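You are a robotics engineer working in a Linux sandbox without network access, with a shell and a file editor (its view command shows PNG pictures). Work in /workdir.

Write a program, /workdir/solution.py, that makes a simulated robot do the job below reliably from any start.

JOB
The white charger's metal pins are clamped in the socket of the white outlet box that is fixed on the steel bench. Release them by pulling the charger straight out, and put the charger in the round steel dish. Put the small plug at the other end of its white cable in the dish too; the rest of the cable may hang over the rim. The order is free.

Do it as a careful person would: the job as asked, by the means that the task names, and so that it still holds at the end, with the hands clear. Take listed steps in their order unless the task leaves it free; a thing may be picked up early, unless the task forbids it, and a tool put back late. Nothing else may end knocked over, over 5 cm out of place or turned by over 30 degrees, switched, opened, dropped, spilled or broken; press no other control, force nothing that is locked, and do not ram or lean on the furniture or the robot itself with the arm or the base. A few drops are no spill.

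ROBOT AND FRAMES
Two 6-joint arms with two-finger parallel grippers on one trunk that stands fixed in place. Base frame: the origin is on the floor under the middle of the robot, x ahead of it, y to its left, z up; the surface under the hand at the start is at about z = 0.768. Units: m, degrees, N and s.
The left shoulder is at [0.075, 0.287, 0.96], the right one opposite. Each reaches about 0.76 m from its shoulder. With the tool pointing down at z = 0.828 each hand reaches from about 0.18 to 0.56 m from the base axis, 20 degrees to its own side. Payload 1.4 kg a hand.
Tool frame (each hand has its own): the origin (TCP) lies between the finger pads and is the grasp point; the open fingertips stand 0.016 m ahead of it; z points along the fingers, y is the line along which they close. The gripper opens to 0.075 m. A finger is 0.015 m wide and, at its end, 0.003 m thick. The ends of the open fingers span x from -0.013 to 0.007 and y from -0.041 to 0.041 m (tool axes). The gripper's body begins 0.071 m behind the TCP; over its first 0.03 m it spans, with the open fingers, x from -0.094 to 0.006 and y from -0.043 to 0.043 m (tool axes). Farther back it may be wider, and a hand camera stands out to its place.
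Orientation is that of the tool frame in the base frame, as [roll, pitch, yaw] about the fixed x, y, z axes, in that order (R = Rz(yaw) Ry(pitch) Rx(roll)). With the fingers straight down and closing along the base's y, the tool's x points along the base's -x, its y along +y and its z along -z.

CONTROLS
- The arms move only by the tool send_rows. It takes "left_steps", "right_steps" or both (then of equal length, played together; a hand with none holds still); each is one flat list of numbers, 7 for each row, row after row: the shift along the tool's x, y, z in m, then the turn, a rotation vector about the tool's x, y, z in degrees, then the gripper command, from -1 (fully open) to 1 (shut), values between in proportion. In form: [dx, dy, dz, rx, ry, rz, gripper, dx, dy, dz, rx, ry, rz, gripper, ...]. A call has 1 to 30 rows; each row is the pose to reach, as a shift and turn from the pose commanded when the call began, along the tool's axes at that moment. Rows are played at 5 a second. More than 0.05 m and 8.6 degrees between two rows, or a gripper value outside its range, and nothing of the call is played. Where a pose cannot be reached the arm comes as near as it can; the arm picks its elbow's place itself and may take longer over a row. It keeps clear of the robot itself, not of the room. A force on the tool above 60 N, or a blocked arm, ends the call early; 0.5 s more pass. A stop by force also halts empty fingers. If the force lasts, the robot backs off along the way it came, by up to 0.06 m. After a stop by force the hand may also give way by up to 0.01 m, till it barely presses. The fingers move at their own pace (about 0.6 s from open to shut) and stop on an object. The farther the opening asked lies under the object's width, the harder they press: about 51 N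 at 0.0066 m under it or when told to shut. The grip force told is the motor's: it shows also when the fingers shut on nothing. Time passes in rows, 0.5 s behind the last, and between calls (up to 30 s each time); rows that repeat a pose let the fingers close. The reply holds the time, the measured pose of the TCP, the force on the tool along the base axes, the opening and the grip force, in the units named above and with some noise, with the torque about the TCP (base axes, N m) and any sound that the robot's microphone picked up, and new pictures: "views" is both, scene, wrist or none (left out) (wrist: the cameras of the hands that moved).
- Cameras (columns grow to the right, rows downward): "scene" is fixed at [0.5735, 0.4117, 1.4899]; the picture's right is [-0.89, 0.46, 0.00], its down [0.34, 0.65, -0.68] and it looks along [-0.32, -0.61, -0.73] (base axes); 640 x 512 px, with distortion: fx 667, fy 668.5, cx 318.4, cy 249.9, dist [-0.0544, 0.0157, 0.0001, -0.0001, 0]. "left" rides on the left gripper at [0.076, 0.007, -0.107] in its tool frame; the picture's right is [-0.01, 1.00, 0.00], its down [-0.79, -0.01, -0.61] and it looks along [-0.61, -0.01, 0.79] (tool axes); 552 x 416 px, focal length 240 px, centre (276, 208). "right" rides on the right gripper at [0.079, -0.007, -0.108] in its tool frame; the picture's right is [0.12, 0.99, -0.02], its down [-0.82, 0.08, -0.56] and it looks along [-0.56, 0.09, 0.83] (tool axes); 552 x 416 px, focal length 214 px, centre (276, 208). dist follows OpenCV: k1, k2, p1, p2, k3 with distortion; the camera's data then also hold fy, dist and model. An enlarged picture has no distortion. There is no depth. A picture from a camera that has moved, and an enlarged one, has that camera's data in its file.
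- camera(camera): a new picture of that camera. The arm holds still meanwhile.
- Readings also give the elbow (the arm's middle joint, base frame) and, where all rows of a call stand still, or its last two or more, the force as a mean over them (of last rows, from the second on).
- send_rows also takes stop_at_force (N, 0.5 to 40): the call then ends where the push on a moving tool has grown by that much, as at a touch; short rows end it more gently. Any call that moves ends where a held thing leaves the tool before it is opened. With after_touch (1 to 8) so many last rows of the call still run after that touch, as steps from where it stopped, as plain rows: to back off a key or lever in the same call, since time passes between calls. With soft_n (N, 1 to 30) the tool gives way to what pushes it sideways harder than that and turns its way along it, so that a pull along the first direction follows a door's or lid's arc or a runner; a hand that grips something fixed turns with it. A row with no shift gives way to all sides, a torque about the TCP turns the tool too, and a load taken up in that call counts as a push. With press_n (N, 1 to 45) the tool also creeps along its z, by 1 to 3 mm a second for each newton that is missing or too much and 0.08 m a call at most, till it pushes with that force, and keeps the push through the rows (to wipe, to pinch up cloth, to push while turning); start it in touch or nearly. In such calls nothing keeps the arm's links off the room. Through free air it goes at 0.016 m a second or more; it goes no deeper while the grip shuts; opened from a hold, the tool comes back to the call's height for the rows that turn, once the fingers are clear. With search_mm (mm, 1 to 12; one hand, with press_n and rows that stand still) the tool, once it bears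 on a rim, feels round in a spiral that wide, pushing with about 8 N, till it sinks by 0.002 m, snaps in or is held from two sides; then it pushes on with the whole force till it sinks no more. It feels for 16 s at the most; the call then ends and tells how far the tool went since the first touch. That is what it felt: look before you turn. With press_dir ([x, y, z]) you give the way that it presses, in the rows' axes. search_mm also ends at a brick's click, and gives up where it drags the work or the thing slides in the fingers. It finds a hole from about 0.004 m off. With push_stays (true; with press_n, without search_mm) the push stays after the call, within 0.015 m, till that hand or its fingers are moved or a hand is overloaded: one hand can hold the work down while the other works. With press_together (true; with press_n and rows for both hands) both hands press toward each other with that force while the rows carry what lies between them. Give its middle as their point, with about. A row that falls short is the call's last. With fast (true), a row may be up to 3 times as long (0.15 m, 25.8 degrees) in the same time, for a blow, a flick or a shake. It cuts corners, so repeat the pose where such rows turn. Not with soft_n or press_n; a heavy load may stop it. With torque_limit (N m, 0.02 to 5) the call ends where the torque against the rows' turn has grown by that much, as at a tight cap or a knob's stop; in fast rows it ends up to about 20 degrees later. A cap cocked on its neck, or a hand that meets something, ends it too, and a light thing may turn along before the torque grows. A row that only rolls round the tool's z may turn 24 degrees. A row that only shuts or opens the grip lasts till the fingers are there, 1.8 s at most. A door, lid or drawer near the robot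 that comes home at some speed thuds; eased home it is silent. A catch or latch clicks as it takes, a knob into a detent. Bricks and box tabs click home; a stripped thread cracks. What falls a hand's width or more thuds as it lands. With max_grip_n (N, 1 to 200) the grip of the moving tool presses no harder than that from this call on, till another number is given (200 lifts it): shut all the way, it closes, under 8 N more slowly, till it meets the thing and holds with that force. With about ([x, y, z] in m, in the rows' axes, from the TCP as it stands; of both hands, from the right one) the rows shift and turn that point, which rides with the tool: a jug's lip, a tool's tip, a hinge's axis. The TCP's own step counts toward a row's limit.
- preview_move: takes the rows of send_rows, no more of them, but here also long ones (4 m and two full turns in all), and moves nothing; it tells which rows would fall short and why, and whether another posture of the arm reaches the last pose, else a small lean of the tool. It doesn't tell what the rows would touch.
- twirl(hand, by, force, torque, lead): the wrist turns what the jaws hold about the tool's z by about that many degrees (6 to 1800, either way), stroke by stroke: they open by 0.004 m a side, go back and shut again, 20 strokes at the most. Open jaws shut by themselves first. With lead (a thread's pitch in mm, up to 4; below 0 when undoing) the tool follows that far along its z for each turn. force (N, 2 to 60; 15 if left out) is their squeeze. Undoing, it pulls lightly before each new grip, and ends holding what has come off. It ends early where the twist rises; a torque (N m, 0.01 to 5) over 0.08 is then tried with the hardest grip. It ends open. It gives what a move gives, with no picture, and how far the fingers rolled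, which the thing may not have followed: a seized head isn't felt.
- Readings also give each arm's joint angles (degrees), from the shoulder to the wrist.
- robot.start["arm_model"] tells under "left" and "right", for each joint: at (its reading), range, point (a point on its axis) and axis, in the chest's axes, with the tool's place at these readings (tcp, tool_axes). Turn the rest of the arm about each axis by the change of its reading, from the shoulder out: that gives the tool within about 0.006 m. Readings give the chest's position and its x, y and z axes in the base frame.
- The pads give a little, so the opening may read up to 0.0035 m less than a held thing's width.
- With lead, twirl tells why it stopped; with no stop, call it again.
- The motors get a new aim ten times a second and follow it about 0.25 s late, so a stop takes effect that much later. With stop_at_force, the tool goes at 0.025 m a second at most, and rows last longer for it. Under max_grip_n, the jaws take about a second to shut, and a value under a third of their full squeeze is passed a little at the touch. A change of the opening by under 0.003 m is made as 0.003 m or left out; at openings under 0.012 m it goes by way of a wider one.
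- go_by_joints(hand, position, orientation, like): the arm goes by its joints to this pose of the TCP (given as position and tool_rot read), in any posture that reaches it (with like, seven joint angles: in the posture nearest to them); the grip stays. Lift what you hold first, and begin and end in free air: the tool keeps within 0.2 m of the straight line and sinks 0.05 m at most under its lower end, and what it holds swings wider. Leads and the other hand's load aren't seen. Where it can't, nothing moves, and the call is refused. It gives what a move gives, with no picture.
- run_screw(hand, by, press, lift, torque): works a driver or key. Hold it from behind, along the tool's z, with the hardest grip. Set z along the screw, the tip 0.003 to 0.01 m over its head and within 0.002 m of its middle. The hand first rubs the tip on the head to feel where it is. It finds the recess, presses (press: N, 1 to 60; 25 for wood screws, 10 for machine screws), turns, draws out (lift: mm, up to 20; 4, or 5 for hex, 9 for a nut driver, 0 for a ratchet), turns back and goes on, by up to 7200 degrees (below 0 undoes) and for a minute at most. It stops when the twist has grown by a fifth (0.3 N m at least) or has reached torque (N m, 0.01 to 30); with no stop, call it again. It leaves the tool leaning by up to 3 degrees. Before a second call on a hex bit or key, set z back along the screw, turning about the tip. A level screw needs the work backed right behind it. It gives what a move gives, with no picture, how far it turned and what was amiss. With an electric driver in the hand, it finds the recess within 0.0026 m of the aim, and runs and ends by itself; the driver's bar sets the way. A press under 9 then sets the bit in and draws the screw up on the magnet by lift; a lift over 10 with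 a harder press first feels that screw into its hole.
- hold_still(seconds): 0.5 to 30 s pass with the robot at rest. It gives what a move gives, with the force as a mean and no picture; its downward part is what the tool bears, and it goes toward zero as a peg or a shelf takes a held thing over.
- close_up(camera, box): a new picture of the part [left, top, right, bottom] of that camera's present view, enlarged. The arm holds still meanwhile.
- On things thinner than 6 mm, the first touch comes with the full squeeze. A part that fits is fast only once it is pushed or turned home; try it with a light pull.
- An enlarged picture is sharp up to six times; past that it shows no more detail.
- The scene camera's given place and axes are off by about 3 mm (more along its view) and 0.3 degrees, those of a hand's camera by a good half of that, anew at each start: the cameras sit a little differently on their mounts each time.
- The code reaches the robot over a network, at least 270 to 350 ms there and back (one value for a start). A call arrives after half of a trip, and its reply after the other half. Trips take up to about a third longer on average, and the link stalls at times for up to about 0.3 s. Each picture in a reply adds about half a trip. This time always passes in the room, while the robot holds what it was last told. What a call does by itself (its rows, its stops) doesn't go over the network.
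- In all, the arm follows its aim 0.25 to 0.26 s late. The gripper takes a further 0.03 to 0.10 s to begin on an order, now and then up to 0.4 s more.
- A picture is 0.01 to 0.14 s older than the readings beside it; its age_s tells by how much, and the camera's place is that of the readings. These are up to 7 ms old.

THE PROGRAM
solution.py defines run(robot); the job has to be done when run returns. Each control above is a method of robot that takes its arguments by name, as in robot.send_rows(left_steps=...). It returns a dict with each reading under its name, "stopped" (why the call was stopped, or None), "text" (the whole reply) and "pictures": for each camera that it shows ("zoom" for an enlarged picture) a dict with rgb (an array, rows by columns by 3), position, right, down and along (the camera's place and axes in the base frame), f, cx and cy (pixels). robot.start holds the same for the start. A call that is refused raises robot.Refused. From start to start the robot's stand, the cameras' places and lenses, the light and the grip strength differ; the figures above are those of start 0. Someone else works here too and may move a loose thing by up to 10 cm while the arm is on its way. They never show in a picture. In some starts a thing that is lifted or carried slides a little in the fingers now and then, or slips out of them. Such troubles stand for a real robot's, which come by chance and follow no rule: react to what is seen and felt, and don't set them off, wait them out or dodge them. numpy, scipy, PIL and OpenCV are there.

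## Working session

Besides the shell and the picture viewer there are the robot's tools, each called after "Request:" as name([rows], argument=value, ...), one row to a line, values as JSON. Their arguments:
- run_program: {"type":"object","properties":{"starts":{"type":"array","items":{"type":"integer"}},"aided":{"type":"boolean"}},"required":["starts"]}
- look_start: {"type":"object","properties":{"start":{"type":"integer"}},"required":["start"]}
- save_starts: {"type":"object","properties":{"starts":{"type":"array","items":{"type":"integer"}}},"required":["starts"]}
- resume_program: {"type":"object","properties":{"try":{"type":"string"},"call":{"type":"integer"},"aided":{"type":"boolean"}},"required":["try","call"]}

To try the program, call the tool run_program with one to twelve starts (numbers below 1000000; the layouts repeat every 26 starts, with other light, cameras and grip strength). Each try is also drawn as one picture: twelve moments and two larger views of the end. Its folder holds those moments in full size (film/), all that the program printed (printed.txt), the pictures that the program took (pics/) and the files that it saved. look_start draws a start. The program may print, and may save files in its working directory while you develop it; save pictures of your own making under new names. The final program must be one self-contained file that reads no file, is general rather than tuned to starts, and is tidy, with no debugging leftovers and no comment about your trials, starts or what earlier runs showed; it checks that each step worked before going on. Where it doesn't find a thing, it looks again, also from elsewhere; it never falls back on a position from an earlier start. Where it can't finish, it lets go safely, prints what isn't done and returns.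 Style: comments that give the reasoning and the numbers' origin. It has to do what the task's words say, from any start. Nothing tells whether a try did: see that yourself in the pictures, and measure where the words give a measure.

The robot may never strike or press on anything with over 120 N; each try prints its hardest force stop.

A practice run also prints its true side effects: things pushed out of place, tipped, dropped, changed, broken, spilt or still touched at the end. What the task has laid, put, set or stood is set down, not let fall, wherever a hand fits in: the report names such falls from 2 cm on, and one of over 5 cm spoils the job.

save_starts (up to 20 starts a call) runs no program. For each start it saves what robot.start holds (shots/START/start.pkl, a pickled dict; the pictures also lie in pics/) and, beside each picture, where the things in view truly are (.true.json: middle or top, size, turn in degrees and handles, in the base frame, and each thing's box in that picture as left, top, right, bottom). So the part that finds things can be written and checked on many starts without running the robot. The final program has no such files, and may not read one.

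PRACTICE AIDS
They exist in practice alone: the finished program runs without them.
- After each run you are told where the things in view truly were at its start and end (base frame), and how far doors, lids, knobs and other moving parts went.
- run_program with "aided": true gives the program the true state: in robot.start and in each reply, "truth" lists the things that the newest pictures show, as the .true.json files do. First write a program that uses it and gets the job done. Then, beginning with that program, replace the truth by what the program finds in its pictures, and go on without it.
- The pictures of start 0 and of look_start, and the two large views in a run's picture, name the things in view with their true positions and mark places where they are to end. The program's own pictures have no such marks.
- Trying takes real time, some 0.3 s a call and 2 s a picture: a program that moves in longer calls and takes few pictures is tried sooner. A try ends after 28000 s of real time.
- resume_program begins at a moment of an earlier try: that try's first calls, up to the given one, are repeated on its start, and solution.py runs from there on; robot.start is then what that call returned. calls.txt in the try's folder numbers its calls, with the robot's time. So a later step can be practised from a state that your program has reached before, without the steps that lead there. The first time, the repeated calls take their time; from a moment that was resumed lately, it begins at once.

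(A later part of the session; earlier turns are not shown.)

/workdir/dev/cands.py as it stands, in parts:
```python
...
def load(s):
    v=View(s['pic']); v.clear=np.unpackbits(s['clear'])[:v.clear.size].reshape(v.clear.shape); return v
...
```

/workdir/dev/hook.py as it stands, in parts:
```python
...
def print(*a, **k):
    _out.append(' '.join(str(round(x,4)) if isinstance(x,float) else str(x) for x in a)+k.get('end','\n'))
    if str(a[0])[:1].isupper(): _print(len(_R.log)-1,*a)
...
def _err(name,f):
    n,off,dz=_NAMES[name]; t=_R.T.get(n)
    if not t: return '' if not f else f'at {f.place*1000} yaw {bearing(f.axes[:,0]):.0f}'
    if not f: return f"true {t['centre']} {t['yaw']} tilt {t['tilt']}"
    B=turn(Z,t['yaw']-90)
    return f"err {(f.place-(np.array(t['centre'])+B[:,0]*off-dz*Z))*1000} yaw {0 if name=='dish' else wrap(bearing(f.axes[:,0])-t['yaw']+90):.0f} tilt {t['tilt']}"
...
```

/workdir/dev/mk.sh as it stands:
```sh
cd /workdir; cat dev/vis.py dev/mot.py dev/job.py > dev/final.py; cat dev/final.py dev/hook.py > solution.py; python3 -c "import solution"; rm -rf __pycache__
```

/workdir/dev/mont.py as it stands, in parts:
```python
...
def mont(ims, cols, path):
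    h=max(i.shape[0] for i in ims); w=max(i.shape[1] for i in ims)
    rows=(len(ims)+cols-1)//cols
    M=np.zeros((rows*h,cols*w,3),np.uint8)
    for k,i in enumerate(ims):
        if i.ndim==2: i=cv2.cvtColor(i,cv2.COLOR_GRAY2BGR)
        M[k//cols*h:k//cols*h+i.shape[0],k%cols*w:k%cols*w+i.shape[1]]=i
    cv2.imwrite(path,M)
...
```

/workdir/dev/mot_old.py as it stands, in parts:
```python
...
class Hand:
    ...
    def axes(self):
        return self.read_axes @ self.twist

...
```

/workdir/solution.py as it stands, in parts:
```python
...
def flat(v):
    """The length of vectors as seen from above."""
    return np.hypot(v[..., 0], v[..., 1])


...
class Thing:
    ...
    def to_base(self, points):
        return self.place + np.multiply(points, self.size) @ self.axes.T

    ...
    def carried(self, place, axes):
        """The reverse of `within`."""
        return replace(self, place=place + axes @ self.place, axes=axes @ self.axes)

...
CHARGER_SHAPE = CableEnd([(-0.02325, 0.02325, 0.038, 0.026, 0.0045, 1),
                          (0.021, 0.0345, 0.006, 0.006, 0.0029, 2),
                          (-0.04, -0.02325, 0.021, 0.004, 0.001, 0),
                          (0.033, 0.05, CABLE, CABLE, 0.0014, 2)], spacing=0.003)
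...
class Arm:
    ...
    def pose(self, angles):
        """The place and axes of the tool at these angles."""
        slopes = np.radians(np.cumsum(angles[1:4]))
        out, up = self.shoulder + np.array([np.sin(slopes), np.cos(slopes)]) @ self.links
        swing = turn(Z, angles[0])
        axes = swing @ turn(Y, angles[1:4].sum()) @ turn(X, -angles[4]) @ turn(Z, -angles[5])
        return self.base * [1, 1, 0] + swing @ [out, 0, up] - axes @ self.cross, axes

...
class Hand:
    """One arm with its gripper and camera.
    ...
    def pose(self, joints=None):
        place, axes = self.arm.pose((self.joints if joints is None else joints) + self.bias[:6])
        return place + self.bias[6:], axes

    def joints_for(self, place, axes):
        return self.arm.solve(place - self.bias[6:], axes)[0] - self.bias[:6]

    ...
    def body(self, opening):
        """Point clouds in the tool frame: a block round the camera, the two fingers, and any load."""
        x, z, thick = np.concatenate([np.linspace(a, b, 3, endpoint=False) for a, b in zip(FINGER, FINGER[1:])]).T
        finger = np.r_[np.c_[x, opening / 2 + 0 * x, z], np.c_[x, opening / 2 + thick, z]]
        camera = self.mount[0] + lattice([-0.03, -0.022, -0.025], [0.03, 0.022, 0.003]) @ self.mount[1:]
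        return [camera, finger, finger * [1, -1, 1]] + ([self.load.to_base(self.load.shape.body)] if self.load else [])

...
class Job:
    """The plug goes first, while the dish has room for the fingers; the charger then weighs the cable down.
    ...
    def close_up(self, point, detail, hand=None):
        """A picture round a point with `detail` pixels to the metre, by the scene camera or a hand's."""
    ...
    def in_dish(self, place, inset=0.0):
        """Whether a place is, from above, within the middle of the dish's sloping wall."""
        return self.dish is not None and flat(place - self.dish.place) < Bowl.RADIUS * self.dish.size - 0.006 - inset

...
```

Request:
run_program(starts=[3016,3017,3018,3019,3020,3021,3022,3023,3024])

```text
start 3016: the program ran to its end; ended at 174 s after 90 calls; force stops 0; side effects: none; picture: runs/033_start3016/film.png
truly, at the start (base frame, m): white charger middle [0.353, 0.009, 0.82], turned 133.0 degrees; steel parts dish middle [0.476, -0.156, 0.788], turned 133.0 degrees; charging plug middle [0.511, 0.012, 0.771], turned -126.0 degrees; white charging lead middle [0.462, 0.132, 0.774]; small dust brush middle [0.638, -0.027, 0.772], turned -44.0 degrees
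truly, at the end (base frame, m): white charger middle [0.495, -0.157, 0.796], turned -150.0 degrees; steel parts dish middle [0.477, -0.157, 0.788], turned 133.0 degrees; charging plug middle [0.471, -0.193, 0.787], turned -163.0 degrees; screen cleaner bottle middle [0.567, -0.507, 0.823], turned 117.0 degrees
truly, parts that move: spray button slides from 0 (shut) to 5 (open) mm: -0 at the start, -0 to -0 on the way, -0 at the end

start 3017: the program ran to its end; ended at 193 s after 95 calls; force stops 0; side effects: none; picture: runs/033_start3017/film.png
truly, at the start (base frame, m): white charger middle [0.369, 0.01, 0.811], turned 136.0 degrees; steel parts dish middle [0.5, -0.149, 0.781], turned 136.0 degrees; charging plug middle [0.566, -0.017, 0.762], turned -75.0 degrees; white charging lead middle [0.493, 0.079, 0.765]; small dust brush middle [0.639, -0.054, 0.763], turned -48.0 degrees
truly, at the end (base frame, m): white charger middle [0.515, -0.155, 0.787], turned -159.0 degrees; steel parts dish middle [0.501, -0.153, 0.781], turned 137.0 degrees; charging plug middle [0.493, -0.187, 0.78], turned -146.0 degrees; spray button middle [0.561, -0.593, 0.883], slid to -0.0 (shut 0.0, open 0.005); screen cleaner bottle middle [0.561, -0.593, 0.814], turned 169.0 degrees
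truly, parts that move: spray button slides from 0 (shut) to 5 (open) mm: -0 at the start, -0 to -0 on the way, -0 at the end

start 3018: the program ran to its end; ended at 169 s after 87 calls; force stops 0; side effects: none; picture: runs/033_start3018/film.png
truly, at the start (base frame, m): white charger middle [0.33, -0.009, 0.811], turned 136.0 degrees; steel parts dish middle [0.462, -0.167, 0.778], turned 136.0 degrees; charging plug middle [0.502, -0.005, 0.762], turned -88.0 degrees; white charging lead middle [0.438, 0.063, 0.765]
truly, at the end (base frame, m): white charger middle [0.444, -0.177, 0.786], turned 179.0 degrees; steel parts dish middle [0.462, -0.167, 0.778], turned 137.0 degrees; charging plug middle [0.49, -0.182, 0.777], turned -153.0 degrees; spray button middle [0.531, -0.536, 0.882], slid to -0.0 (shut 0.0, open 0.005); screen cleaner bottle middle [0.531, -0.536, 0.814], turned 155.0 degrees
truly, parts that move: spray button slides from 0 (shut) to 5 (open) mm: -0 at the start, -0 to -0 on the way, -0 at the end

start 3019: the program ran to its end; ended at 190 s after 93 calls; force stops 0; side effects: none; picture: runs/033_start3019/film.png
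truly, at the start (base frame, m): white charger middle [0.391, -0.016, 0.812], turned 133.0 degrees; steel parts dish middle [0.514, -0.181, 0.781], turned 133.0 degrees; charging plug middle [0.494, -0.028, 0.764], turned -179.0 degrees; white charging lead middle [0.511, 0.076, 0.767]
truly, at the end (base frame, m): white charger middle [0.512, -0.193, 0.79], turned -162.0 degrees; steel parts dish middle [0.514, -0.181, 0.781], turned 133.0 degrees; charging plug middle [0.486, -0.205, 0.778], turned 175.0 degrees

start 3020: the program ran to its end; ended at 172 s after 90 calls; force stops 0; side effects: none; picture: runs/033_start3020/film.png
truly, at the start (base frame, m): white charger middle [0.325, -0.009, 0.814], turned 140.0 degrees; steel parts dish middle [0.466, -0.16, 0.782], turned 140.0 degrees; charging plug middle [0.535, 0.001, 0.766], turned -116.0 degrees; white charging lead middle [0.447, 0.082, 0.768]
truly, at the end (base frame, m): white charger middle [0.462, -0.166, 0.79], turned 170.0 degrees; steel parts dish middle [0.466, -0.16, 0.782], turned 140.0 degrees; charging plug middle [0.499, -0.178, 0.782], turned -159.0 degrees; screen cleaner bottle middle [0.6, -0.518, 0.817], turned 166.0 degrees
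truly, parts that move: spray button slides from 0 (shut) to 5 (open) mm: -0 at the start, -0 to -0 on the way, -0 at the end

start 3021: the program ran to its end; ended at 196 s after 95 calls; force stops 0; side effects: none; picture: runs/033_start3021/film.png
truly, at the start (base frame, m): white charger middle [0.351, 0.035, 0.813], turned 141.0 degrees; steel parts dish middle [0.495, -0.112, 0.782], turned 141.0 degrees; charging plug middle [0.514, 0.015, 0.765], turned -180.0 degrees; white charging lead middle [0.437, 0.158, 0.767]; small dust brush middle [0.647, 0.068, 0.765], turned 9.0 degrees
truly, at the end (base frame, m): white charger middle [0.498, -0.121, 0.79], turned -160.0 degrees; steel parts dish middle [0.495, -0.112, 0.782], turned 141.0 degrees; charging plug middle [0.469, -0.131, 0.778], turned 167.0 degrees; spray button middle [0.617, -0.565, 0.885], slid to -0.0 (shut 0.0, open 0.005); screen cleaner bottle middle [0.617, -0.565, 0.816], turned 96.0 degrees
truly, parts that move: spray button slides from 0 (shut) to 5 (open) mm: -0 at the start, -0 to -0 on the way, -0 at the end

start 3022: the program ran to its end; ended at 197 s after 94 calls; force stops 0; side effects: none; picture: runs/033_start3022/film.png
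truly, at the start (base frame, m): white charger middle [0.451, 0.439, 0.828], turned 128.0 degrees; steel parts dish middle [0.559, 0.263, 0.798], turned 128.0 degrees; charging plug middle [0.623, 0.433, 0.779], turned -178.0 degrees; spray button middle [0.563, -0.169, 0.9], slid to -0.0 (shut 0.0, open 0.005); screen cleaner bottle middle [0.563, -0.169, 0.831], turned 139.0 degrees
truly, at the end (base frame, m): white charger middle [0.576, 0.254, 0.804], turned -170.0 degrees; steel parts dish middle [0.557, 0.262, 0.798], turned 128.0 degrees; charging plug middle [0.528, 0.248, 0.797], turned 162.0 degrees; white charging lead middle [0.577, 0.402, 0.791]; spray button middle [0.563, -0.169, 0.9], slid to -0.0 (shut 0.0, open 0.005); screen cleaner bottle middle [0.563, -0.169, 0.831], turned 139.0 degrees
truly, parts that move: spray button slides from 0 (shut) to 5 (open) mm: -0 at the start, -0 to -0 on the way, -0 at the end

start 3023: the program ran to its end; ended at 194 s after 97 calls; force stops 0; side effects: none; picture: runs/033_start3023/film.png
truly, at the start (base frame, m): white charger middle [0.32, -0.051, 0.818], turned 133.0 degrees; steel parts dish middle [0.443, -0.217, 0.786], turned 133.0 degrees; charging plug middle [0.497, -0.018, 0.769], turned -110.0 degrees; white charging lead middle [0.418, 0.049, 0.771]; small dust brush middle [0.592, -0.15, 0.77], turned -26.0 degrees
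truly, at the end (base frame, m): white charger middle [0.457, -0.223, 0.795], turned 179.0 degrees; steel parts dish middle [0.443, -0.217, 0.786], turned 133.0 degrees; charging plug middle [0.425, -0.248, 0.786], turned -172.0 degrees; spray button middle [0.506, -0.582, 0.889], slid to -0.0 (shut 0.0, open 0.005); screen cleaner bottle middle [0.506, -0.582, 0.821], turned 120.0 degrees; white charging lead middle [0.444, -0.077, 0.782]
truly, parts that move: spray button slides from 0 (shut) to 5 (open) mm: -0 at the start, -0 to -0 on the way, -0 at the end

start 3024: the program ran to its end; ended at 321 s after 131 calls; force stops 0; side effects: none; picture: runs/033_start3024/film.png
truly, at the start (base frame, m): white charger middle [0.339, -0.028, 0.816], turned 136.0 degrees; steel parts dish middle [0.471, -0.187, 0.786], turned 136.0 degrees; charging plug middle [0.519, -0.078, 0.767], turned -140.0 degrees; white charging lead middle [0.48, 0.053, 0.77]
truly, at the end (base frame, m): white charger middle [0.473, -0.196, 0.794], turned -141.0 degrees; steel parts dish middle [0.472, -0.188, 0.786], turned 137.0 degrees; charging plug middle [0.459, -0.225, 0.782], turned -168.0 degrees; screen cleaner bottle middle [0.563, -0.657, 0.819], turned 99.0 degrees
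The plug cannot be made out in the dish, but it was let go there and shows nowhere else.
```

Request:
run_program(starts=[3025,3026,3027,3028,3029,3030,3031,3032,3033])

```text
start 3025: the program ran to its end; ended at 170 s after 88 calls; force stops 0; side effects: none; picture: runs/034_start3025/film.png
truly, at the start (base frame, m): white charger middle [0.351, 0.031, 0.814], turned 138.0 degrees; steel parts dish middle [0.486, -0.125, 0.782], turned 138.0 degrees; charging plug middle [0.497, -0.006, 0.765], turned -92.0 degrees; white charging lead middle [0.435, 0.126, 0.768]; small dust brush middle [0.63, -0.026, 0.766], turned -98.0 degrees
truly, at the end (base frame, m): white charger middle [0.466, -0.138, 0.788], turned -171.0 degrees; steel parts dish middle [0.486, -0.125, 0.782], turned 138.0 degrees; charging plug middle [0.522, -0.127, 0.779], turned -137.0 degrees; spray button middle [0.604, -0.561, 0.886], slid to -0.0 (shut 0.0, open 0.005); screen cleaner bottle middle [0.604, -0.561, 0.817], turned 111.0 degrees
truly, parts that move: spray button slides from 0 (shut) to 5 (open) mm: -0 at the start, -0 to -0 on the way, -0 at the end

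start 3026: the program ran to its end; ended at 198 s after 106 calls; force stops 0; side effects: none; picture: runs/034_start3026/film.png
truly, at the start (base frame, m): white charger middle [0.476, 0.419, 0.822], turned 97.0 degrees; steel parts dish middle [0.476, 0.212, 0.793], turned 97.0 degrees; charging plug middle [0.541, 0.293, 0.774], turned -112.0 degrees; spray button middle [0.238, -0.173, 0.894], slid to -0.0 (shut 0.0, open 0.005); screen cleaner bottle middle [0.238, -0.173, 0.825], turned 48.0 degrees; magnifying glass middle [0.591, -0.109, 0.78], turned -153.0 degrees; microfibre cloth middle [0.65, -0.482, 0.773], its own corners [[0.833, -0.631, 0.774], [0.799, -0.309, 0.775], [0.477, -0.338, 0.773], [0.512, -0.659, 0.776]], 100% lying open; blue phone back cover middle [0.716, -0.175, 0.774], turned 136.0 degrees; white charging lead middle [0.592, 0.444, 0.776]; broken orange pick middle [0.653, -0.001, 0.771], turned 63.0 degrees
truly, at the end (base frame, m): white charger middle [0.46, 0.207, 0.799], turned 160.0 degrees; steel parts dish middle [0.476, 0.212, 0.793], turned 97.0 degrees; charging plug middle [0.514, 0.2, 0.792], turned -144.0 degrees; spray button middle [0.238, -0.173, 0.894], slid to -0.0 (shut 0.0, open 0.005); screen cleaner bottle middle [0.238, -0.173, 0.825], turned 48.0 degrees; white charging lead middle [0.554, 0.346, 0.787]
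truly, parts that move: spray button slides from 0 (shut) to 5 (open) mm: -0 at the start, -0 to -0 on the way, -0 at the end

start 3027: the program ran to its end; ended at 164 s after 85 calls; force stops 0; side effects: none; picture: runs/034_start3027/film.png
truly, at the start (base frame, m): white charger middle [0.317, -0.057, 0.819], turned 131.0 degrees; steel parts dish middle [0.433, -0.228, 0.786], turned 131.0 degrees; charging plug middle [0.407, -0.057, 0.77], turned 168.0 degrees; white charging lead middle [0.448, 0.027, 0.773]; small dust brush middle [0.642, -0.175, 0.771], turned -64.0 degrees
truly, at the end (base frame, m): white charger middle [0.431, -0.239, 0.793], turned -180.0 degrees; steel parts dish middle [0.433, -0.229, 0.786], turned 131.0 degrees; charging plug middle [0.469, -0.236, 0.784], turned -178.0 degrees

start 3028: the program ran to its end; ended at 187 s after 94 calls; force stops 0; side effects: none; picture: runs/034_start3028/film.png
truly, at the start (base frame, m): white charger middle [0.35, -0.023, 0.818], turned 135.0 degrees; steel parts dish middle [0.477, -0.186, 0.788], turned 135.0 degrees; charging plug middle [0.476, -0.075, 0.769], turned -111.0 degrees; white charging lead middle [0.451, 0.085, 0.772]; small dust brush middle [0.669, -0.1, 0.77], turned -74.0 degrees
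truly, at the end (base frame, m): white charger middle [0.444, -0.269, 0.795], turned 177.0 degrees; steel parts dish middle [0.464, -0.262, 0.788], turned 135.0 degrees; charging plug middle [0.496, -0.275, 0.785], turned -150.0 degrees; spray button middle [0.567, -0.67, 0.89], slid to -0.0 (shut 0.0, open 0.005); screen cleaner bottle middle [0.567, -0.67, 0.821], turned 151.0 degrees; white charging lead middle [0.485, -0.103, 0.781]
truly, parts that move: spray button slides from 0 (shut) to 5 (open) mm: -0 at the start, -0 to -0 on the way, -0 at the end

start 3029: the program ran to its end; ended at 198 s after 99 calls; force stops 0; side effects: none; picture: runs/034_start3029/film.png
truly, at the start (base frame, m): white charger middle [0.549, 0.3, 0.828], turned 92.0 degrees; steel parts dish middle [0.531, 0.094, 0.797], turned 92.0 degrees; charging plug middle [0.647, 0.162, 0.779], turned 175.0 degrees; spray button middle [0.272, -0.233, 0.899], slid to -0.0 (shut 0.0, open 0.005); screen cleaner bottle middle [0.272, -0.233, 0.831], turned 85.0 degrees; magnifying glass middle [0.596, -0.188, 0.785], turned -127.0 degrees
truly, at the end (base frame, m): white charger middle [0.544, 0.08, 0.803], turned 152.0 degrees; steel parts dish middle [0.531, 0.094, 0.797], turned 92.0 degrees; charging plug middle [0.502, 0.092, 0.798], turned 148.0 degrees
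truly, parts that move: spray button slides from 0 (shut) to 5 (open) mm: -0 at the start, -0 to -0 on the way, -0 at the end

start 3030: the program ran to its end; ended at 239 s after 124 calls; force stops 0; side effects: none; picture: runs/034_start3030/film.png
truly, at the start (base frame, m): white charger middle [0.41, -0.114, 0.827], turned -140.0 degrees; steel parts dish middle [0.581, 0.001, 0.796], turned -140.0 degrees; charging plug middle [0.44, 0.074, 0.779], turned -2.0 degrees; white charging lead middle [0.317, 0.006, 0.781]; black pry stick middle [0.41, 0.26, 0.778], turned -153.0 degrees; small dust brush middle [0.499, 0.13, 0.779], turned 86.0 degrees; blue opening pick middle [0.495, 0.247, 0.776], turned -122.0 degrees; green phone middle [0.427, 0.435, 0.782], turned 128.0 degrees; white sim card middle [0.547, 0.367, 0.776], turned -74.0 degrees; yellow sim card middle [0.577, 0.372, 0.776], turned -155.0 degrees; new phone battery middle [0.612, 0.352, 0.778], turned -104.0 degrees
truly, at the end (base frame, m): white charger middle [0.574, -0.012, 0.806], turned -112.0 degrees; steel parts dish middle [0.581, 0.001, 0.796], turned -140.0 degrees; charging plug middle [0.607, 0.021, 0.793], turned -11.0 degrees; precision screwdriver middle [0.211, 0.556, 0.782], turned -8.0 degrees; rear frame middle [0.287, 0.595, 0.784], turned -143.0 degrees; green phone middle [0.427, 0.435, 0.782], turned 128.0 degrees; opened phone middle [0.287, 0.595, 0.781], turned -143.0 degrees; table mat middle [0.376, 0.544, 0.776], turned -140.0 degrees; black pry stick middle [0.41, 0.26, 0.778], turned -153.0 degrees; white sim card middle [0.547, 0.367, 0.776], turned -74.0 degrees; blue opening pick middle [0.495, 0.247, 0.776], turned -122.0 degrees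; yellow sim card middle [0.577, 0.372, 0.776], turned -155.0 degrees; black glasses middle [0.562, 0.624, 0.796], turned -96.0 degrees; new phone battery middle [0.612, 0.352, 0.778], turned -104.0 degrees; small dust brush middle [0.499, 0.13, 0.779], turned 86.0 degrees; black glasses left arm middle [0.566, 0.619, 0.784], turned to -0.0 degrees (shut 0.0, open 84.0)
truly, parts that move: black glasses left arm turns from 0 (shut) to 84 (open) degrees: -0 at the start, -0 to -0 on the way, -0 at the end

start 3031: the program ran to its end; ended at 272 s after 142 calls; force stops 0; side effects: none; picture: runs/034_start3031/film.png
truly, at the start (base frame, m): white charger middle [0.468, -0.038, 0.812], turned -130.0 degrees; steel parts dish middle [0.618, 0.103, 0.78], turned -130.0 degrees; charging plug middle [0.459, 0.162, 0.764], turned -62.0 degrees; white charging lead middle [0.35, 0.069, 0.766]; small dust brush middle [0.526, 0.266, 0.764], turned 88.0 degrees; black pry stick middle [0.481, 0.365, 0.763], turned -131.0 degrees; blue opening pick middle [0.561, 0.334, 0.761], turned -73.0 degrees; yellow sim card middle [0.551, 0.374, 0.761], turned 171.0 degrees; green phone middle [0.392, 0.505, 0.767], turned 138.0 degrees; screwdriver swivel cap middle [0.16, 0.534, 0.767], turned to -0.0 degrees (shut 0.0, open 360.0)
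truly, at the end (base frame, m): white charger middle [0.623, 0.085, 0.787], turned -100.0 degrees; steel parts dish middle [0.618, 0.103, 0.78], turned -130.0 degrees; charging plug middle [0.638, 0.124, 0.779], turned -97.0 degrees; screwdriver swivel cap middle [0.16, 0.534, 0.767], turned to -0.0 degrees (shut 0.0, open 360.0); precision screwdriver middle [0.159, 0.588, 0.767], turned 1.0 degrees; green phone middle [0.392, 0.505, 0.767], turned 138.0 degrees; table mat middle [0.324, 0.604, 0.761], turned -130.0 degrees; rear frame middle [0.228, 0.639, 0.769], turned -133.0 degrees; opened phone middle [0.228, 0.639, 0.766], turned -133.0 degrees; black pry stick middle [0.481, 0.365, 0.763], turned -131.0 degrees; yellow sim card middle [0.551, 0.374, 0.761], turned 171.0 degrees; small dust brush middle [0.526, 0.266, 0.764], turned 88.0 degrees; blue opening pick middle [0.561, 0.334, 0.761], turned -73.0 degrees; new phone battery middle [0.588, 0.512, 0.762], turned -134.0 degrees; white sim card middle [0.614, 0.42, 0.761], turned -154.0 degrees; white charging lead middle [0.468, 0.113, 0.774]
truly, parts that move: screwdriver swivel cap turns from 0 (shut) to 360 (open) degrees: -0 at the start, -0 to -0 on the way, -0 at the end; spray button slides from 0 (shut) to 5 (open) mm: -0 at the start, -0 to -0 on the way, -0 at the end

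start 3032: the program ran to its end; ended at 322 s after 161 calls; force stops 0; side effects: none; picture: runs/034_start3032/film.png
truly, at the start (base frame, m): 
truly, at the end (base frame, m): 
With the charger: stopped in row 8 (left hand): the held thing left the tool; the commanded pose is now the measured one.

start 3033: the program ran to its end; ended at 184 s after 88 calls; force stops 0; side effects: none; picture: runs/034_start3033/film.png
truly, at the start (base frame, m): white charger middle [0.373, -0.049, 0.82], turned 129.0 degrees; steel parts dish middle [0.482, -0.224, 0.789], turned 129.0 degrees; charging plug middle [0.498, -0.121, 0.771], turned -172.0 degrees; white charging lead middle [0.517, 0.022, 0.774]; small dust brush middle [0.63, -0.096, 0.772], turned -89.0 degrees
truly, at the end (base frame, m): white charger middle [0.46, -0.227, 0.796], turned 159.0 degrees; steel parts dish middle [0.482, -0.224, 0.789], turned 129.0 degrees; charging plug middle [0.504, -0.25, 0.788], turned -178.0 degrees; screen cleaner bottle middle [0.599, -0.615, 0.823], turned 91.0 degrees
truly, parts that move: spray button slides from 0 (shut) to 5 (open) mm: -0 at the start, -0 to -0 on the way, -0 at the end
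```

Request:
run_program(starts=[3034,3035,3036,3037,3038,3039,3040,3041])

```text
start 3034: the program ran to its end; ended at 255 s after 126 calls; force stops 0; side effects: none; picture: runs/035_start3034/film.png
truly, at the start (base frame, m): white charger middle [0.412, -0.021, 0.824], turned -130.0 degrees; steel parts dish middle [0.561, 0.122, 0.792], turned -130.0 degrees; charging plug middle [0.438, 0.169, 0.775], turned -28.0 degrees; small dust brush middle [0.418, 0.249, 0.776], turned 25.0 degrees; white charging lead middle [0.313, 0.09, 0.778]; black pry stick middle [0.399, 0.334, 0.775], turned -131.0 degrees; blue opening pick middle [0.515, 0.339, 0.772], turned -57.0 degrees; yellow sim card middle [0.497, 0.428, 0.772], turned 166.0 degrees; green phone middle [0.333, 0.522, 0.779], turned 138.0 degrees; broken orange pick middle [0.59, 0.407, 0.772], turned 132.0 degrees; white sim card middle [0.496, 0.527, 0.772], turned -69.0 degrees; new phone battery middle [0.565, 0.478, 0.773], turned -173.0 degrees
truly, at the end (base frame, m): white charger middle [0.571, 0.103, 0.798], turned -90.0 degrees; steel parts dish middle [0.562, 0.122, 0.792], turned -130.0 degrees; charging plug middle [0.575, 0.153, 0.791], turned -69.0 degrees; green phone middle [0.333, 0.522, 0.779], turned 138.0 degrees; black pry stick middle [0.399, 0.334, 0.775], turned -131.0 degrees; table mat middle [0.264, 0.62, 0.773], turned -130.0 degrees; precision screwdriver middle [0.1, 0.603, 0.778], turned 2.0 degrees; rear frame middle [0.168, 0.655, 0.78], turned -133.0 degrees; opened phone middle [0.168, 0.655, 0.777], turned -133.0 degrees; small dust brush middle [0.418, 0.249, 0.776], turned 25.0 degrees; yellow sim card middle [0.497, 0.428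, 0.772], turned 166.0 degrees; white sim card middle [0.496, 0.527, 0.772], turned -69.0 degrees; blue opening pick middle [0.515, 0.339, 0.772], turned -57.0 degrees; new phone battery middle [0.565, 0.478, 0.773], turned -173.0 degrees; white charging lead middle [0.415, 0.128, 0.788]; broken orange pick middle [0.59, 0.407, 0.772], turned 132.0 degrees
truly, parts that move: spray button slides from 0 (shut) to 5 (open) mm: -0 at the start, -0 to -0 on the way, -0 at the end

start 3035: the program ran to its end; ended at 163 s after 83 calls; force stops 0; side effects: none; picture: runs/035_start3035/film.png
truly, at the start (base frame, m): white charger middle [0.313, -0.011, 0.813], turned 134.0 degrees; steel parts dish middle [0.44, -0.174, 0.783], turned 134.0 degrees; charging plug middle [0.488, -0.017, 0.764], turned -132.0 degrees; white charging lead middle [0.43, 0.082, 0.767]; small dust brush middle [0.638, -0.056, 0.765], turned -33.0 degrees; blue opening pick middle [0.663, -0.154, 0.761], turned 177.0 degrees
truly, at the end (base frame, m): white charger middle [0.455, -0.182, 0.789], turned -180.0 degrees; steel parts dish middle [0.44, -0.174, 0.783], turned 135.0 degrees; charging plug middle [0.421, -0.201, 0.783], turned -171.0 degrees; spray button middle [0.549, -0.535, 0.884], slid to -0.0 (shut 0.0, open 0.005); screen cleaner bottle middle [0.549, -0.535, 0.816], turned -172.0 degrees
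truly, parts that move: spray button slides from 0 (shut) to 5 (open) mm: -0 at the start, -0 to -0 on the way, -0 at the end

start 3036: the program ran to its end; ended at 167 s after 86 calls; force stops 0; side effects: none; picture: runs/035_start3036/film.png
truly, at the start (base frame, m): white charger middle [0.343, -0.009, 0.812], turned 139.0 degrees; steel parts dish middle [0.481, -0.162, 0.782], turned 139.0 degrees; charging plug middle [0.493, -0.029, 0.763], turned -133.0 degrees; white charging lead middle [0.43, 0.092, 0.765]; small dust brush middle [0.628, -0.026, 0.764], turned -7.0 degrees
truly, at the end (base frame, m): white charger middle [0.488, -0.17, 0.787], turned -150.0 degrees; steel parts dish middle [0.483, -0.162, 0.782], turned 139.0 degrees; charging plug middle [0.457, -0.2, 0.781], turned -169.0 degrees; spray button middle [0.586, -0.563, 0.883], slid to -0.0 (shut 0.0, open 0.005); screen cleaner bottle middle [0.586, -0.563, 0.815], turned 82.0 degrees
truly, parts that move: spray button slides from 0 (shut) to 5 (open) mm: -0 at the start, -0 to -0 on the way, -0 at the end

start 3037: the program ran to its end; ended at 2612 s after 900 calls; force stops 0; side effects: parts dish was pushed out of place; picture: runs/035_start3037/film.png
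truly, at the start (base frame, m): 
truly, at the end (base frame, m): 
With the plug: a pose was out of reach.
With the plug: the plug is nowhere to be seen.
With the plug: the hand's camera does not see it.
With the plug: the hand's camera does not see it.
With the plug: the plug is nowhere to be seen.
With the plug: the plug is nowhere to be seen.
With the plug: the hand's camera does not see it.
Not done: the plug was not seen to lie in the dish.

start 3038: the program ran to its end; ended at 192 s after 98 calls; force stops 0; side effects: none; picture: runs/035_start3038/film.png
truly, at the start (base frame, m): white charger middle [0.417, -0.132, 0.813], turned -141.0 degrees; steel parts dish middle [0.591, -0.022, 0.781], turned -141.0 degrees; charging plug middle [0.432, -0.05, 0.765], turned -2.0 degrees; white charging lead middle [0.367, -0.025, 0.767]; black pry stick middle [0.457, 0.199, 0.764], turned -124.0 degrees; small dust brush middle [0.496, 0.134, 0.765], turned 61.0 degrees
truly, at the end (base frame, m): white charger middle [0.599, -0.053, 0.789], turned -136.0 degrees; steel parts dish middle [0.592, -0.025, 0.781], turned -142.0 degrees; charging plug middle [0.606, 0.008, 0.777], turned 2.0 degrees; screwdriver swivel cap middle [0.225, 0.489, 0.767], turned to 0.0 degrees (shut 0.0, open 360.0); precision screwdriver middle [0.234, 0.542, 0.767], turned -10.0 degrees; table mat middle [0.399, 0.526, 0.762], turned -141.0 degrees; green phone middle [0.447, 0.416, 0.768], turned 127.0 degrees; black pry stick middle [0.457, 0.199, 0.764], turned -124.0 degrees; white sim card middle [0.584, 0.352, 0.762], turned -151.0 degrees; yellow sim card middle [0.584, 0.287, 0.762], turned 175.0 degrees
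truly, parts that move: screwdriver swivel cap turns from 0 (shut) to 360 (open) degrees: 0 at the start, 0 to 0 on the way, 0 at the end

start 3039: the program ran to its end; ended at 177 s after 94 calls; force stops 0; side effects: none; picture: runs/035_start3039/film.png
truly, at the start (base frame, m): white charger middle [0.37, 0.031, 0.816], turned 142.0 degrees; steel parts dish middle [0.517, -0.115, 0.786], turned 142.0 degrees; charging plug middle [0.522, -0.002, 0.768], turned -120.0 degrees; white charging lead middle [0.467, 0.155, 0.771]
truly, at the end (base frame, m): white charger middle [0.533, -0.113, 0.794], turned -159.0 degrees; steel parts dish middle [0.516, -0.115, 0.786], turned 142.0 degrees; charging plug middle [0.503, -0.145, 0.787], turned -151.0 degrees
truly, parts that move: spray button slides from 0 (shut) to 5 (open) mm: -0 at the start, -0 to -0 on the way, -0 at the end

start 3040: the program ran to its end; ended at 168 s after 86 calls; force stops 0; side effects: none; picture: runs/035_start3040/film.png
truly, at the start (base frame, m): white charger middle [0.345, 0.03, 0.816], turned 140.0 degrees; steel parts dish middle [0.488, -0.119, 0.783], turned 140.0 degrees; charging plug middle [0.509, 0.049, 0.767], turned -148.0 degrees; white charging lead middle [0.449, 0.155, 0.77]; small dust brush middle [0.588, 0.012, 0.768], turned -104.0 degrees
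truly, at the end (base frame, m): white charger middle [0.505, -0.124, 0.791], turned -169.0 degrees; steel parts dish middle [0.488, -0.119, 0.783], turned 140.0 degrees; charging plug middle [0.469, -0.142, 0.783], turned -176.0 degrees
truly, parts that move: spray button slides from 0 (shut) to 5 (open) mm: -0 at the start, -0 to -0 on the way, -0 at the end

start 3041: the program ran to its end; ended at 220 s after 106 calls; force stops 0; side effects: none; picture: runs/035_start3041/film.png
truly, at the start (base frame, m): white charger middle [0.333, 0.036, 0.82], turned 140.0 degrees; steel parts dish middle [0.474, -0.114, 0.788], turned 140.0 degrees; charging plug middle [0.482, -0.014, 0.772], turned -127.0 degrees; white charging lead middle [0.421, 0.148, 0.774]; small dust brush middle [0.63, -0.004, 0.772], turned -14.0 degrees; black pry stick middle [0.652, 0.045, 0.772], turned 169.0 degrees
truly, at the end (base frame, m): white charger middle [0.452, -0.122, 0.796], turned 179.0 degrees; steel parts dish middle [0.474, -0.114, 0.788], turned 140.0 degrees; charging plug middle [0.501, -0.123, 0.788], turned -160.0 degrees; white charging lead middle [0.465, 0.043, 0.782]; spray button middle [0.601, -0.504, 0.892], slid to -0.0 (shut 0.0, open 0.005); screen cleaner bottle middle [0.601, -0.504, 0.823], turned 141.0 degrees
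truly, parts that move: spray button slides from 0 (shut) to 5 (open) mm: -0 at the start, -0 to -0 on the way, -0 at the end
```

View /workdir/runs/035_start3037/film.png

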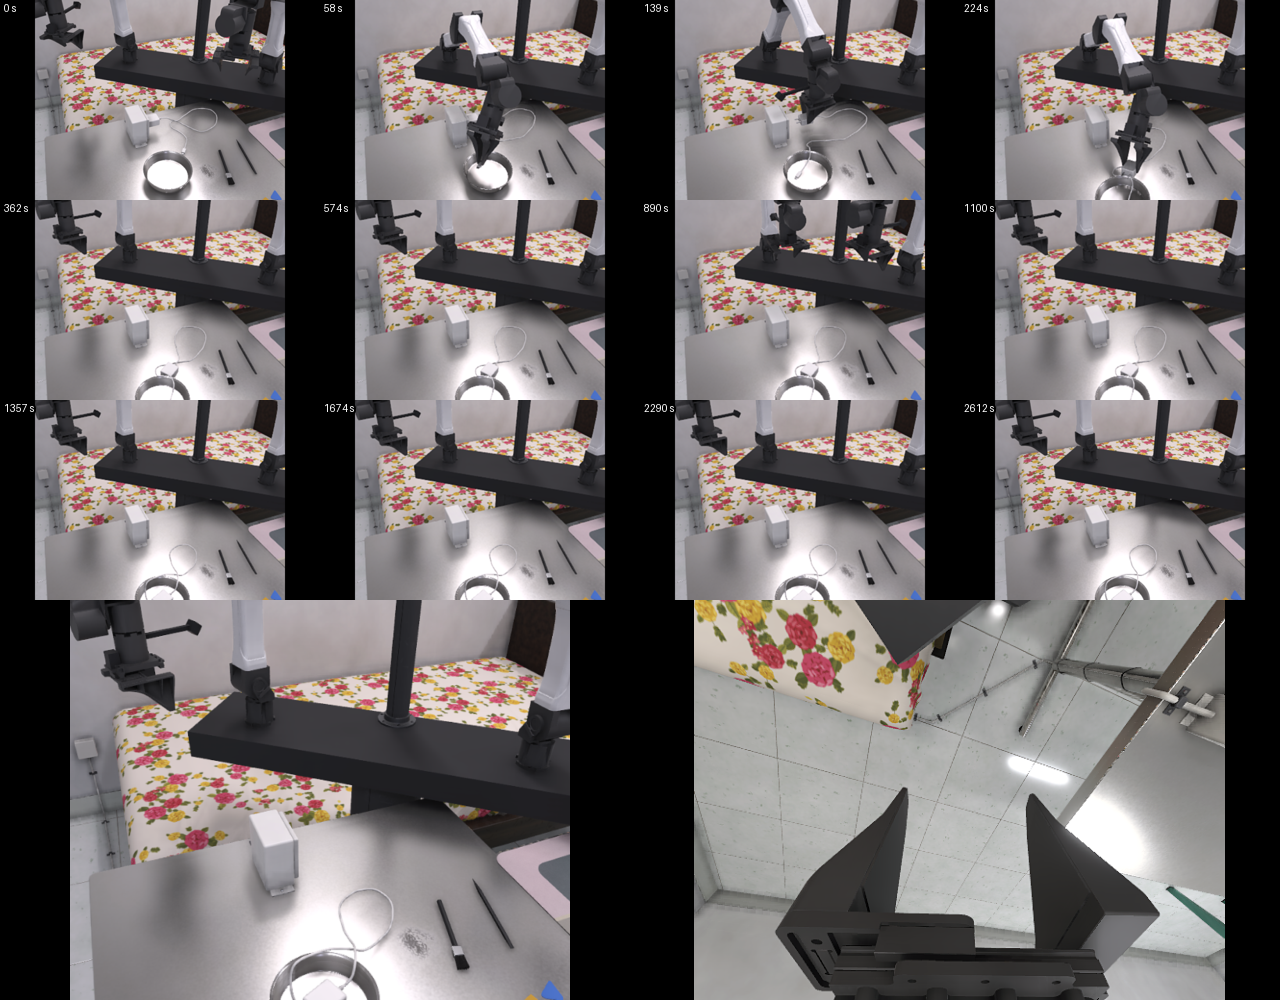

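```bash
cd /workdir; md5sum solution.py dev/final.py; cut -c1-150 runs/035_start3037/calls.txt | sed -n 1,70p
```

```text
af72b623a7dd55e45c812e62e5f011bd  solution.py
af72b623a7dd55e45c812e62e5f011bd  dev/final.py
1 2.7 s send_rows
2 5.5 s send_rows
3 5.8 s close_up
4 8.6 s close_up
5 10.2 s close_up
6 12.7 s close_up
7 14.4 s close_up
8 15.9 s close_up
9 17.4 s close_up
10 26.8 s send_rows
11 27.1 s close_up
12 31.0 s send_rows
13 31.3 s close_up
14 35.1 s send_rows
15 36.9 s send_rows
16 37.2 s close_up
17 40.6 s send_rows
18 41.8 s send_rows
19 42.8 s send_rows
20 43.7 s send_rows
21 44.7 s send_rows
22 45.7 s send_rows
23 46.7 s send_rows
24 47.7 s send_rows
25 48.7 s send_rows
26 50.5 s send_rows
27 51.5 s send_rows
28 54.4 s send_rows
29 57.6 s send_rows
30 57.9 s close_up
31 60.5 s send_rows
32 61.5 s send_rows
33 62.5 s send_rows
34 63.5 s send_rows
35 64.6 s send_rows
36 65.6 s send_rows
37 66.6 s send_rows
38 67.6 s send_rows
39 68.8 s send_rows
40 69.7 s send_rows
41 70.7 s send_rows
42 72.8 s send_rows
43 75.8 s send_rows
44 79.8 s send_rows
45 80.0 s close_up
46 81.6 s close_up
47 83.7 s close_up
48 85.1 s close_up
49 94.0 s send_rows
50 96.2 s send_rows
51 97.4 s send_rows
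52 98.6 s send_rows
53 99.8 s send_rows
54 101.0 s send_rows
55 102.2 s send_rows
56 102.5 s close_up
57 105.8 s send_rows
58 106.9 s send_rows
59 108.1 s send_rows
60 109.3 s send_rows
61 110.5 s send_rows
62 111.7 s send_rows
63 112.0 s close_up
64 115.9 s send_rows
65 117.3 s send_rows
66 118.5 s send_rows
67 119.7 s send_rows
68 120.9 s send_rows
69 122.0 s send_rows
70 123.2 s send_rows
```

```bash
cd /workdir && sed -n 70,150p runs/035_start3037/calls.txt | awk '{printf "%s:%s%s ", $1, $2, ($4=="close_up"?"*":"")}'; echo; ls runs/035_start3037/pics/*.png | xargs -n1 basename | head -45 | tr '\n' ' '; cat dev/mont.py
```

```text
70:123.2 71:125.0 72:126.0 73:127.8 74:129.2 75:130.6 76:132.2 77:133.8 78:135.6 79:137.6 80:139.2 81:140.9 82:142.7 83:144.7 84:146.0 85:147.2 86:148.4 87:149.6 88:150.6 89:151.6 90:152.6 91:153.6 92:154.5 93:155.5 94:156.5 95:157.5 96:158.5 97:160.3 98:163.5 99:165.3 100:171.3 101:171.6* 102:173.2* 103:175.4* 104:176.7* 105:180.1* 106:189.1 107:189.3* 108:195.7 109:197.5 110:197.8* 111:201.2 112:202.4 113:203.6 114:204.8 115:206.0 116:207.0 117:208.0 118:209.0 119:209.9 120:210.9 121:211.9 122:212.9 123:213.9 124:215.7 125:216.7 126:219.4 127:223.8 128:224.1* 129:225.6* 130:227.6* 131:229.2* 132:230.7* 133:232.3* 134:233.8* 135:237.0 136:238.8 137:241.0 138:242.2 139:243.4 140:244.6 141:245.8 142:246.9 143:247.9 144:248.9 145:249.9 146:251.0 147:252.0 148:253.0 149:254.0 150:255.0 
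000_left.png 000_right.png 000_scene.png 004_zoom.png 005_zoom.png 006_zoom.png 007_zoom.png 009_zoom.png 010_zoom.png 011_zoom.png 014_zoom.png 016_zoom.png 020_zoom.png 038_zoom.png 056_zoom.png 057_zoom.png 059_zoom.png 060_zoom.png 070_zoom.png 079_zoom.png 124_zoom.png 125_zoom.png 126_zoom.png 128_zoom.png 129_zoom.png 132_zoom.png 135_zoom.png 156_zoom.png 157_zoom.png 158_zoom.png 159_zoom.png 160_zoom.png 161_zoom.png 162_zoom.png 186_zoom.png 187_zoom.png 188_zoom.png 189_zoom.png 190_zoom.png 191_zoom.png 193_zoom.png 194_zoom.png 195_zoom.png 197_zoom.png 198_zoom.png import sys, cv2, numpy as np
def mont(ims, cols, path):
    h=max(i.shape[0] for i in ims); w=max(i.shape[1] for i in ims)
    rows=(len(ims)+cols-1)//cols
    M=np.zeros((rows*h,cols*w,3),np.uint8)
    for k,i in enumerate(ims):
        if i.ndim==2: i=cv2.cvtColor(i,cv2.COLOR_GRAY2BGR)
        M[k//cols*h:k//cols*h+i.shape[0],k%cols*w:k%cols*w+i.shape[1]]=i
    cv2.imwrite(path,M)
if __name__=='__main__':
    out=sys.argv[1]; cols=int(sys.argv[2])
    ims=[]
    for f in sys.argv[3:]:
        i=cv2.imread(f); cv2.putText(i,f[-30:],(5,15),0,0.5,(0,0,255),1); ims.append(i)
    mont(ims,cols,out)xargs: basename: terminated by signal 13
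```

```bash
cd /workdir && cat > dev/pics.py <<'E'
import sys; sys.path.insert(0,'dev')
import cv2
from mont import mont
ims=[]
for n in sys.argv[3:]:
    i=cv2.resize(cv2.imread(f'runs/{sys.argv[2]}/pics/{n}_zoom.png'),(330,260),interpolation=cv2.INTER_AREA)
    cv2.putText(i,n,(5,15),0,0.5,(0,0,255),1); ims.append(i)
mont(ims,int(sys.argv[1]),'dev/m0.png')
E
python3 -B dev/pics.py 4 035_start3037 060 126 128 129 132 135 156 157 158 162 186 188
```

```text
(no output)
```

View /workdir/dev/m0.png

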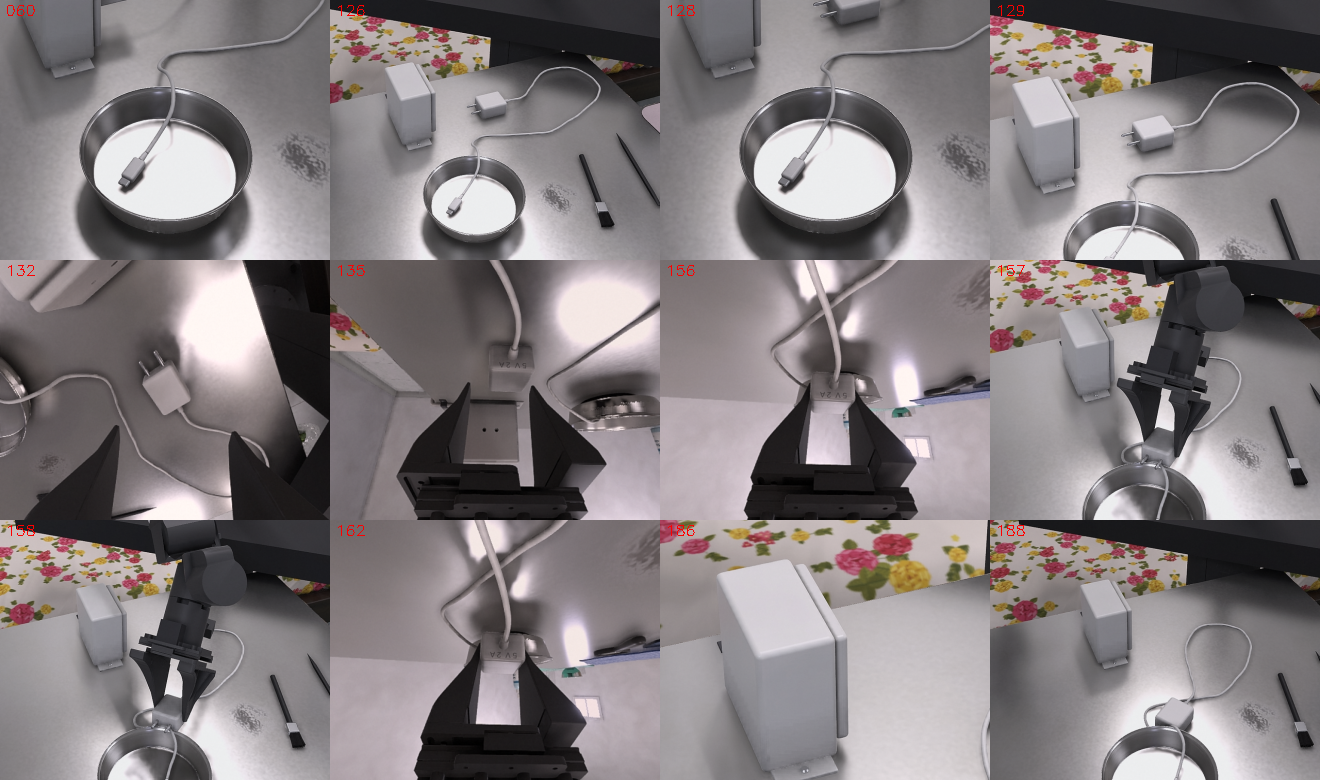

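```bash
cd /workdir && sh dev/mk.sh && cat > dev/testcarry.py <<'E'
_carry=Job.carry; _in=[None]
def _c(s,hand,place,axes):
    _in[0]=s if hand.load.shape is CHARGER_SHAPE and s.in_dish(place) else None
    if _in[0]: _shot(s,hand)
    _carry(s,hand,place,axes)
    if _in[0]: _in[0]=None; raise KeyboardInterrupt
Job.carry=_c
def _shot(s,hand):
    p,a=hand.pose(); m=hand.load.carried(p,a); s.close_up(m.place,2500)
    pa,aa=hand.pose(hand.aim)
    print(f"Carry {len(_R.log)-1} r {flat(p-hand.arm.base):.3f} aimlow {(pa+np.concatenate(hand.body(hand.width))@aa.T)[:,2].min()-s.bench:.3f} low {m.to_base(m.shape.body)[:,2].min()-s.bench:.3f} pitch {np.degrees(np.arcsin(m.axes[2,0])):.0f}",_err('charger',m),_R.T.get('steel parts dish',{}).get('centre'))
_go=Hand.go
def _g(h,place,axes,pace=0.03,within=None):
    if not _in[0]: return _go(h,place,axes,pace,within)
    p0=h.pose(h.aim)[0]; q0=h.aim; q1=h.joints_for(place,axes)
    for sh in ((0.35,0.5,0.65,0.8,1) if flat(place-p0)>0.05 else (1,)):
        _go(h,p0+sh*(place-p0),h.pose(q0+sh*(q1-q0))[1],pace); _shot(_in[0],h)
Hand.go=_g
_r0=_run
def _run(robot):
    try: _r0(robot)
    except KeyboardInterrupt: pass
E
cat dev/testcarry.py >> solution.py
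```

```text
(no output)
```

Request:
run_program(starts=[3037], aided=true)

```text
start 3037: the program ran to its end; ended at 241 s after 148 calls; force stops 0; side effects: parts dish was pushed out of place; charger is still touched; picture: runs/036_start3037/film.png
truly, at the start (base frame, m): 
truly, at the end (base frame, m): 
41 With the plug: a pose was out of reach.
136 Carry 136 r 0.404 aimlow 0.009 low 0.000 pitch 0 at [331.   -1.2 784.8] yaw -50 None
138 Carry 138 r 0.399 aimlow 0.062 low 0.026 pitch 1 at [328.7  -5.8 811.7] yaw -50 None
140 Carry 140 r 0.472 aimlow 0.060 low 0.035 pitch -2 at [417.9   8.9 821.2] yaw -36 None
142 Carry 142 r 0.504 aimlow 0.060 low 0.035 pitch -2 at [455.2  15.3 821.2] yaw -30 None
144 Carry 144 r 0.530 aimlow 0.060 low 0.032 pitch -1 at [483.   21.6 818.1] yaw -23 None
146 Carry 146 r 0.564 aimlow 0.058 low 0.028 pitch 3 at [521.6  26.8 815.4] yaw -17 None
148 Carry 148 r 0.611 aimlow 0.057 low 0.025 pitch 10 at [573.2  35.7 814.8] yaw -10 None
cpu 39
```

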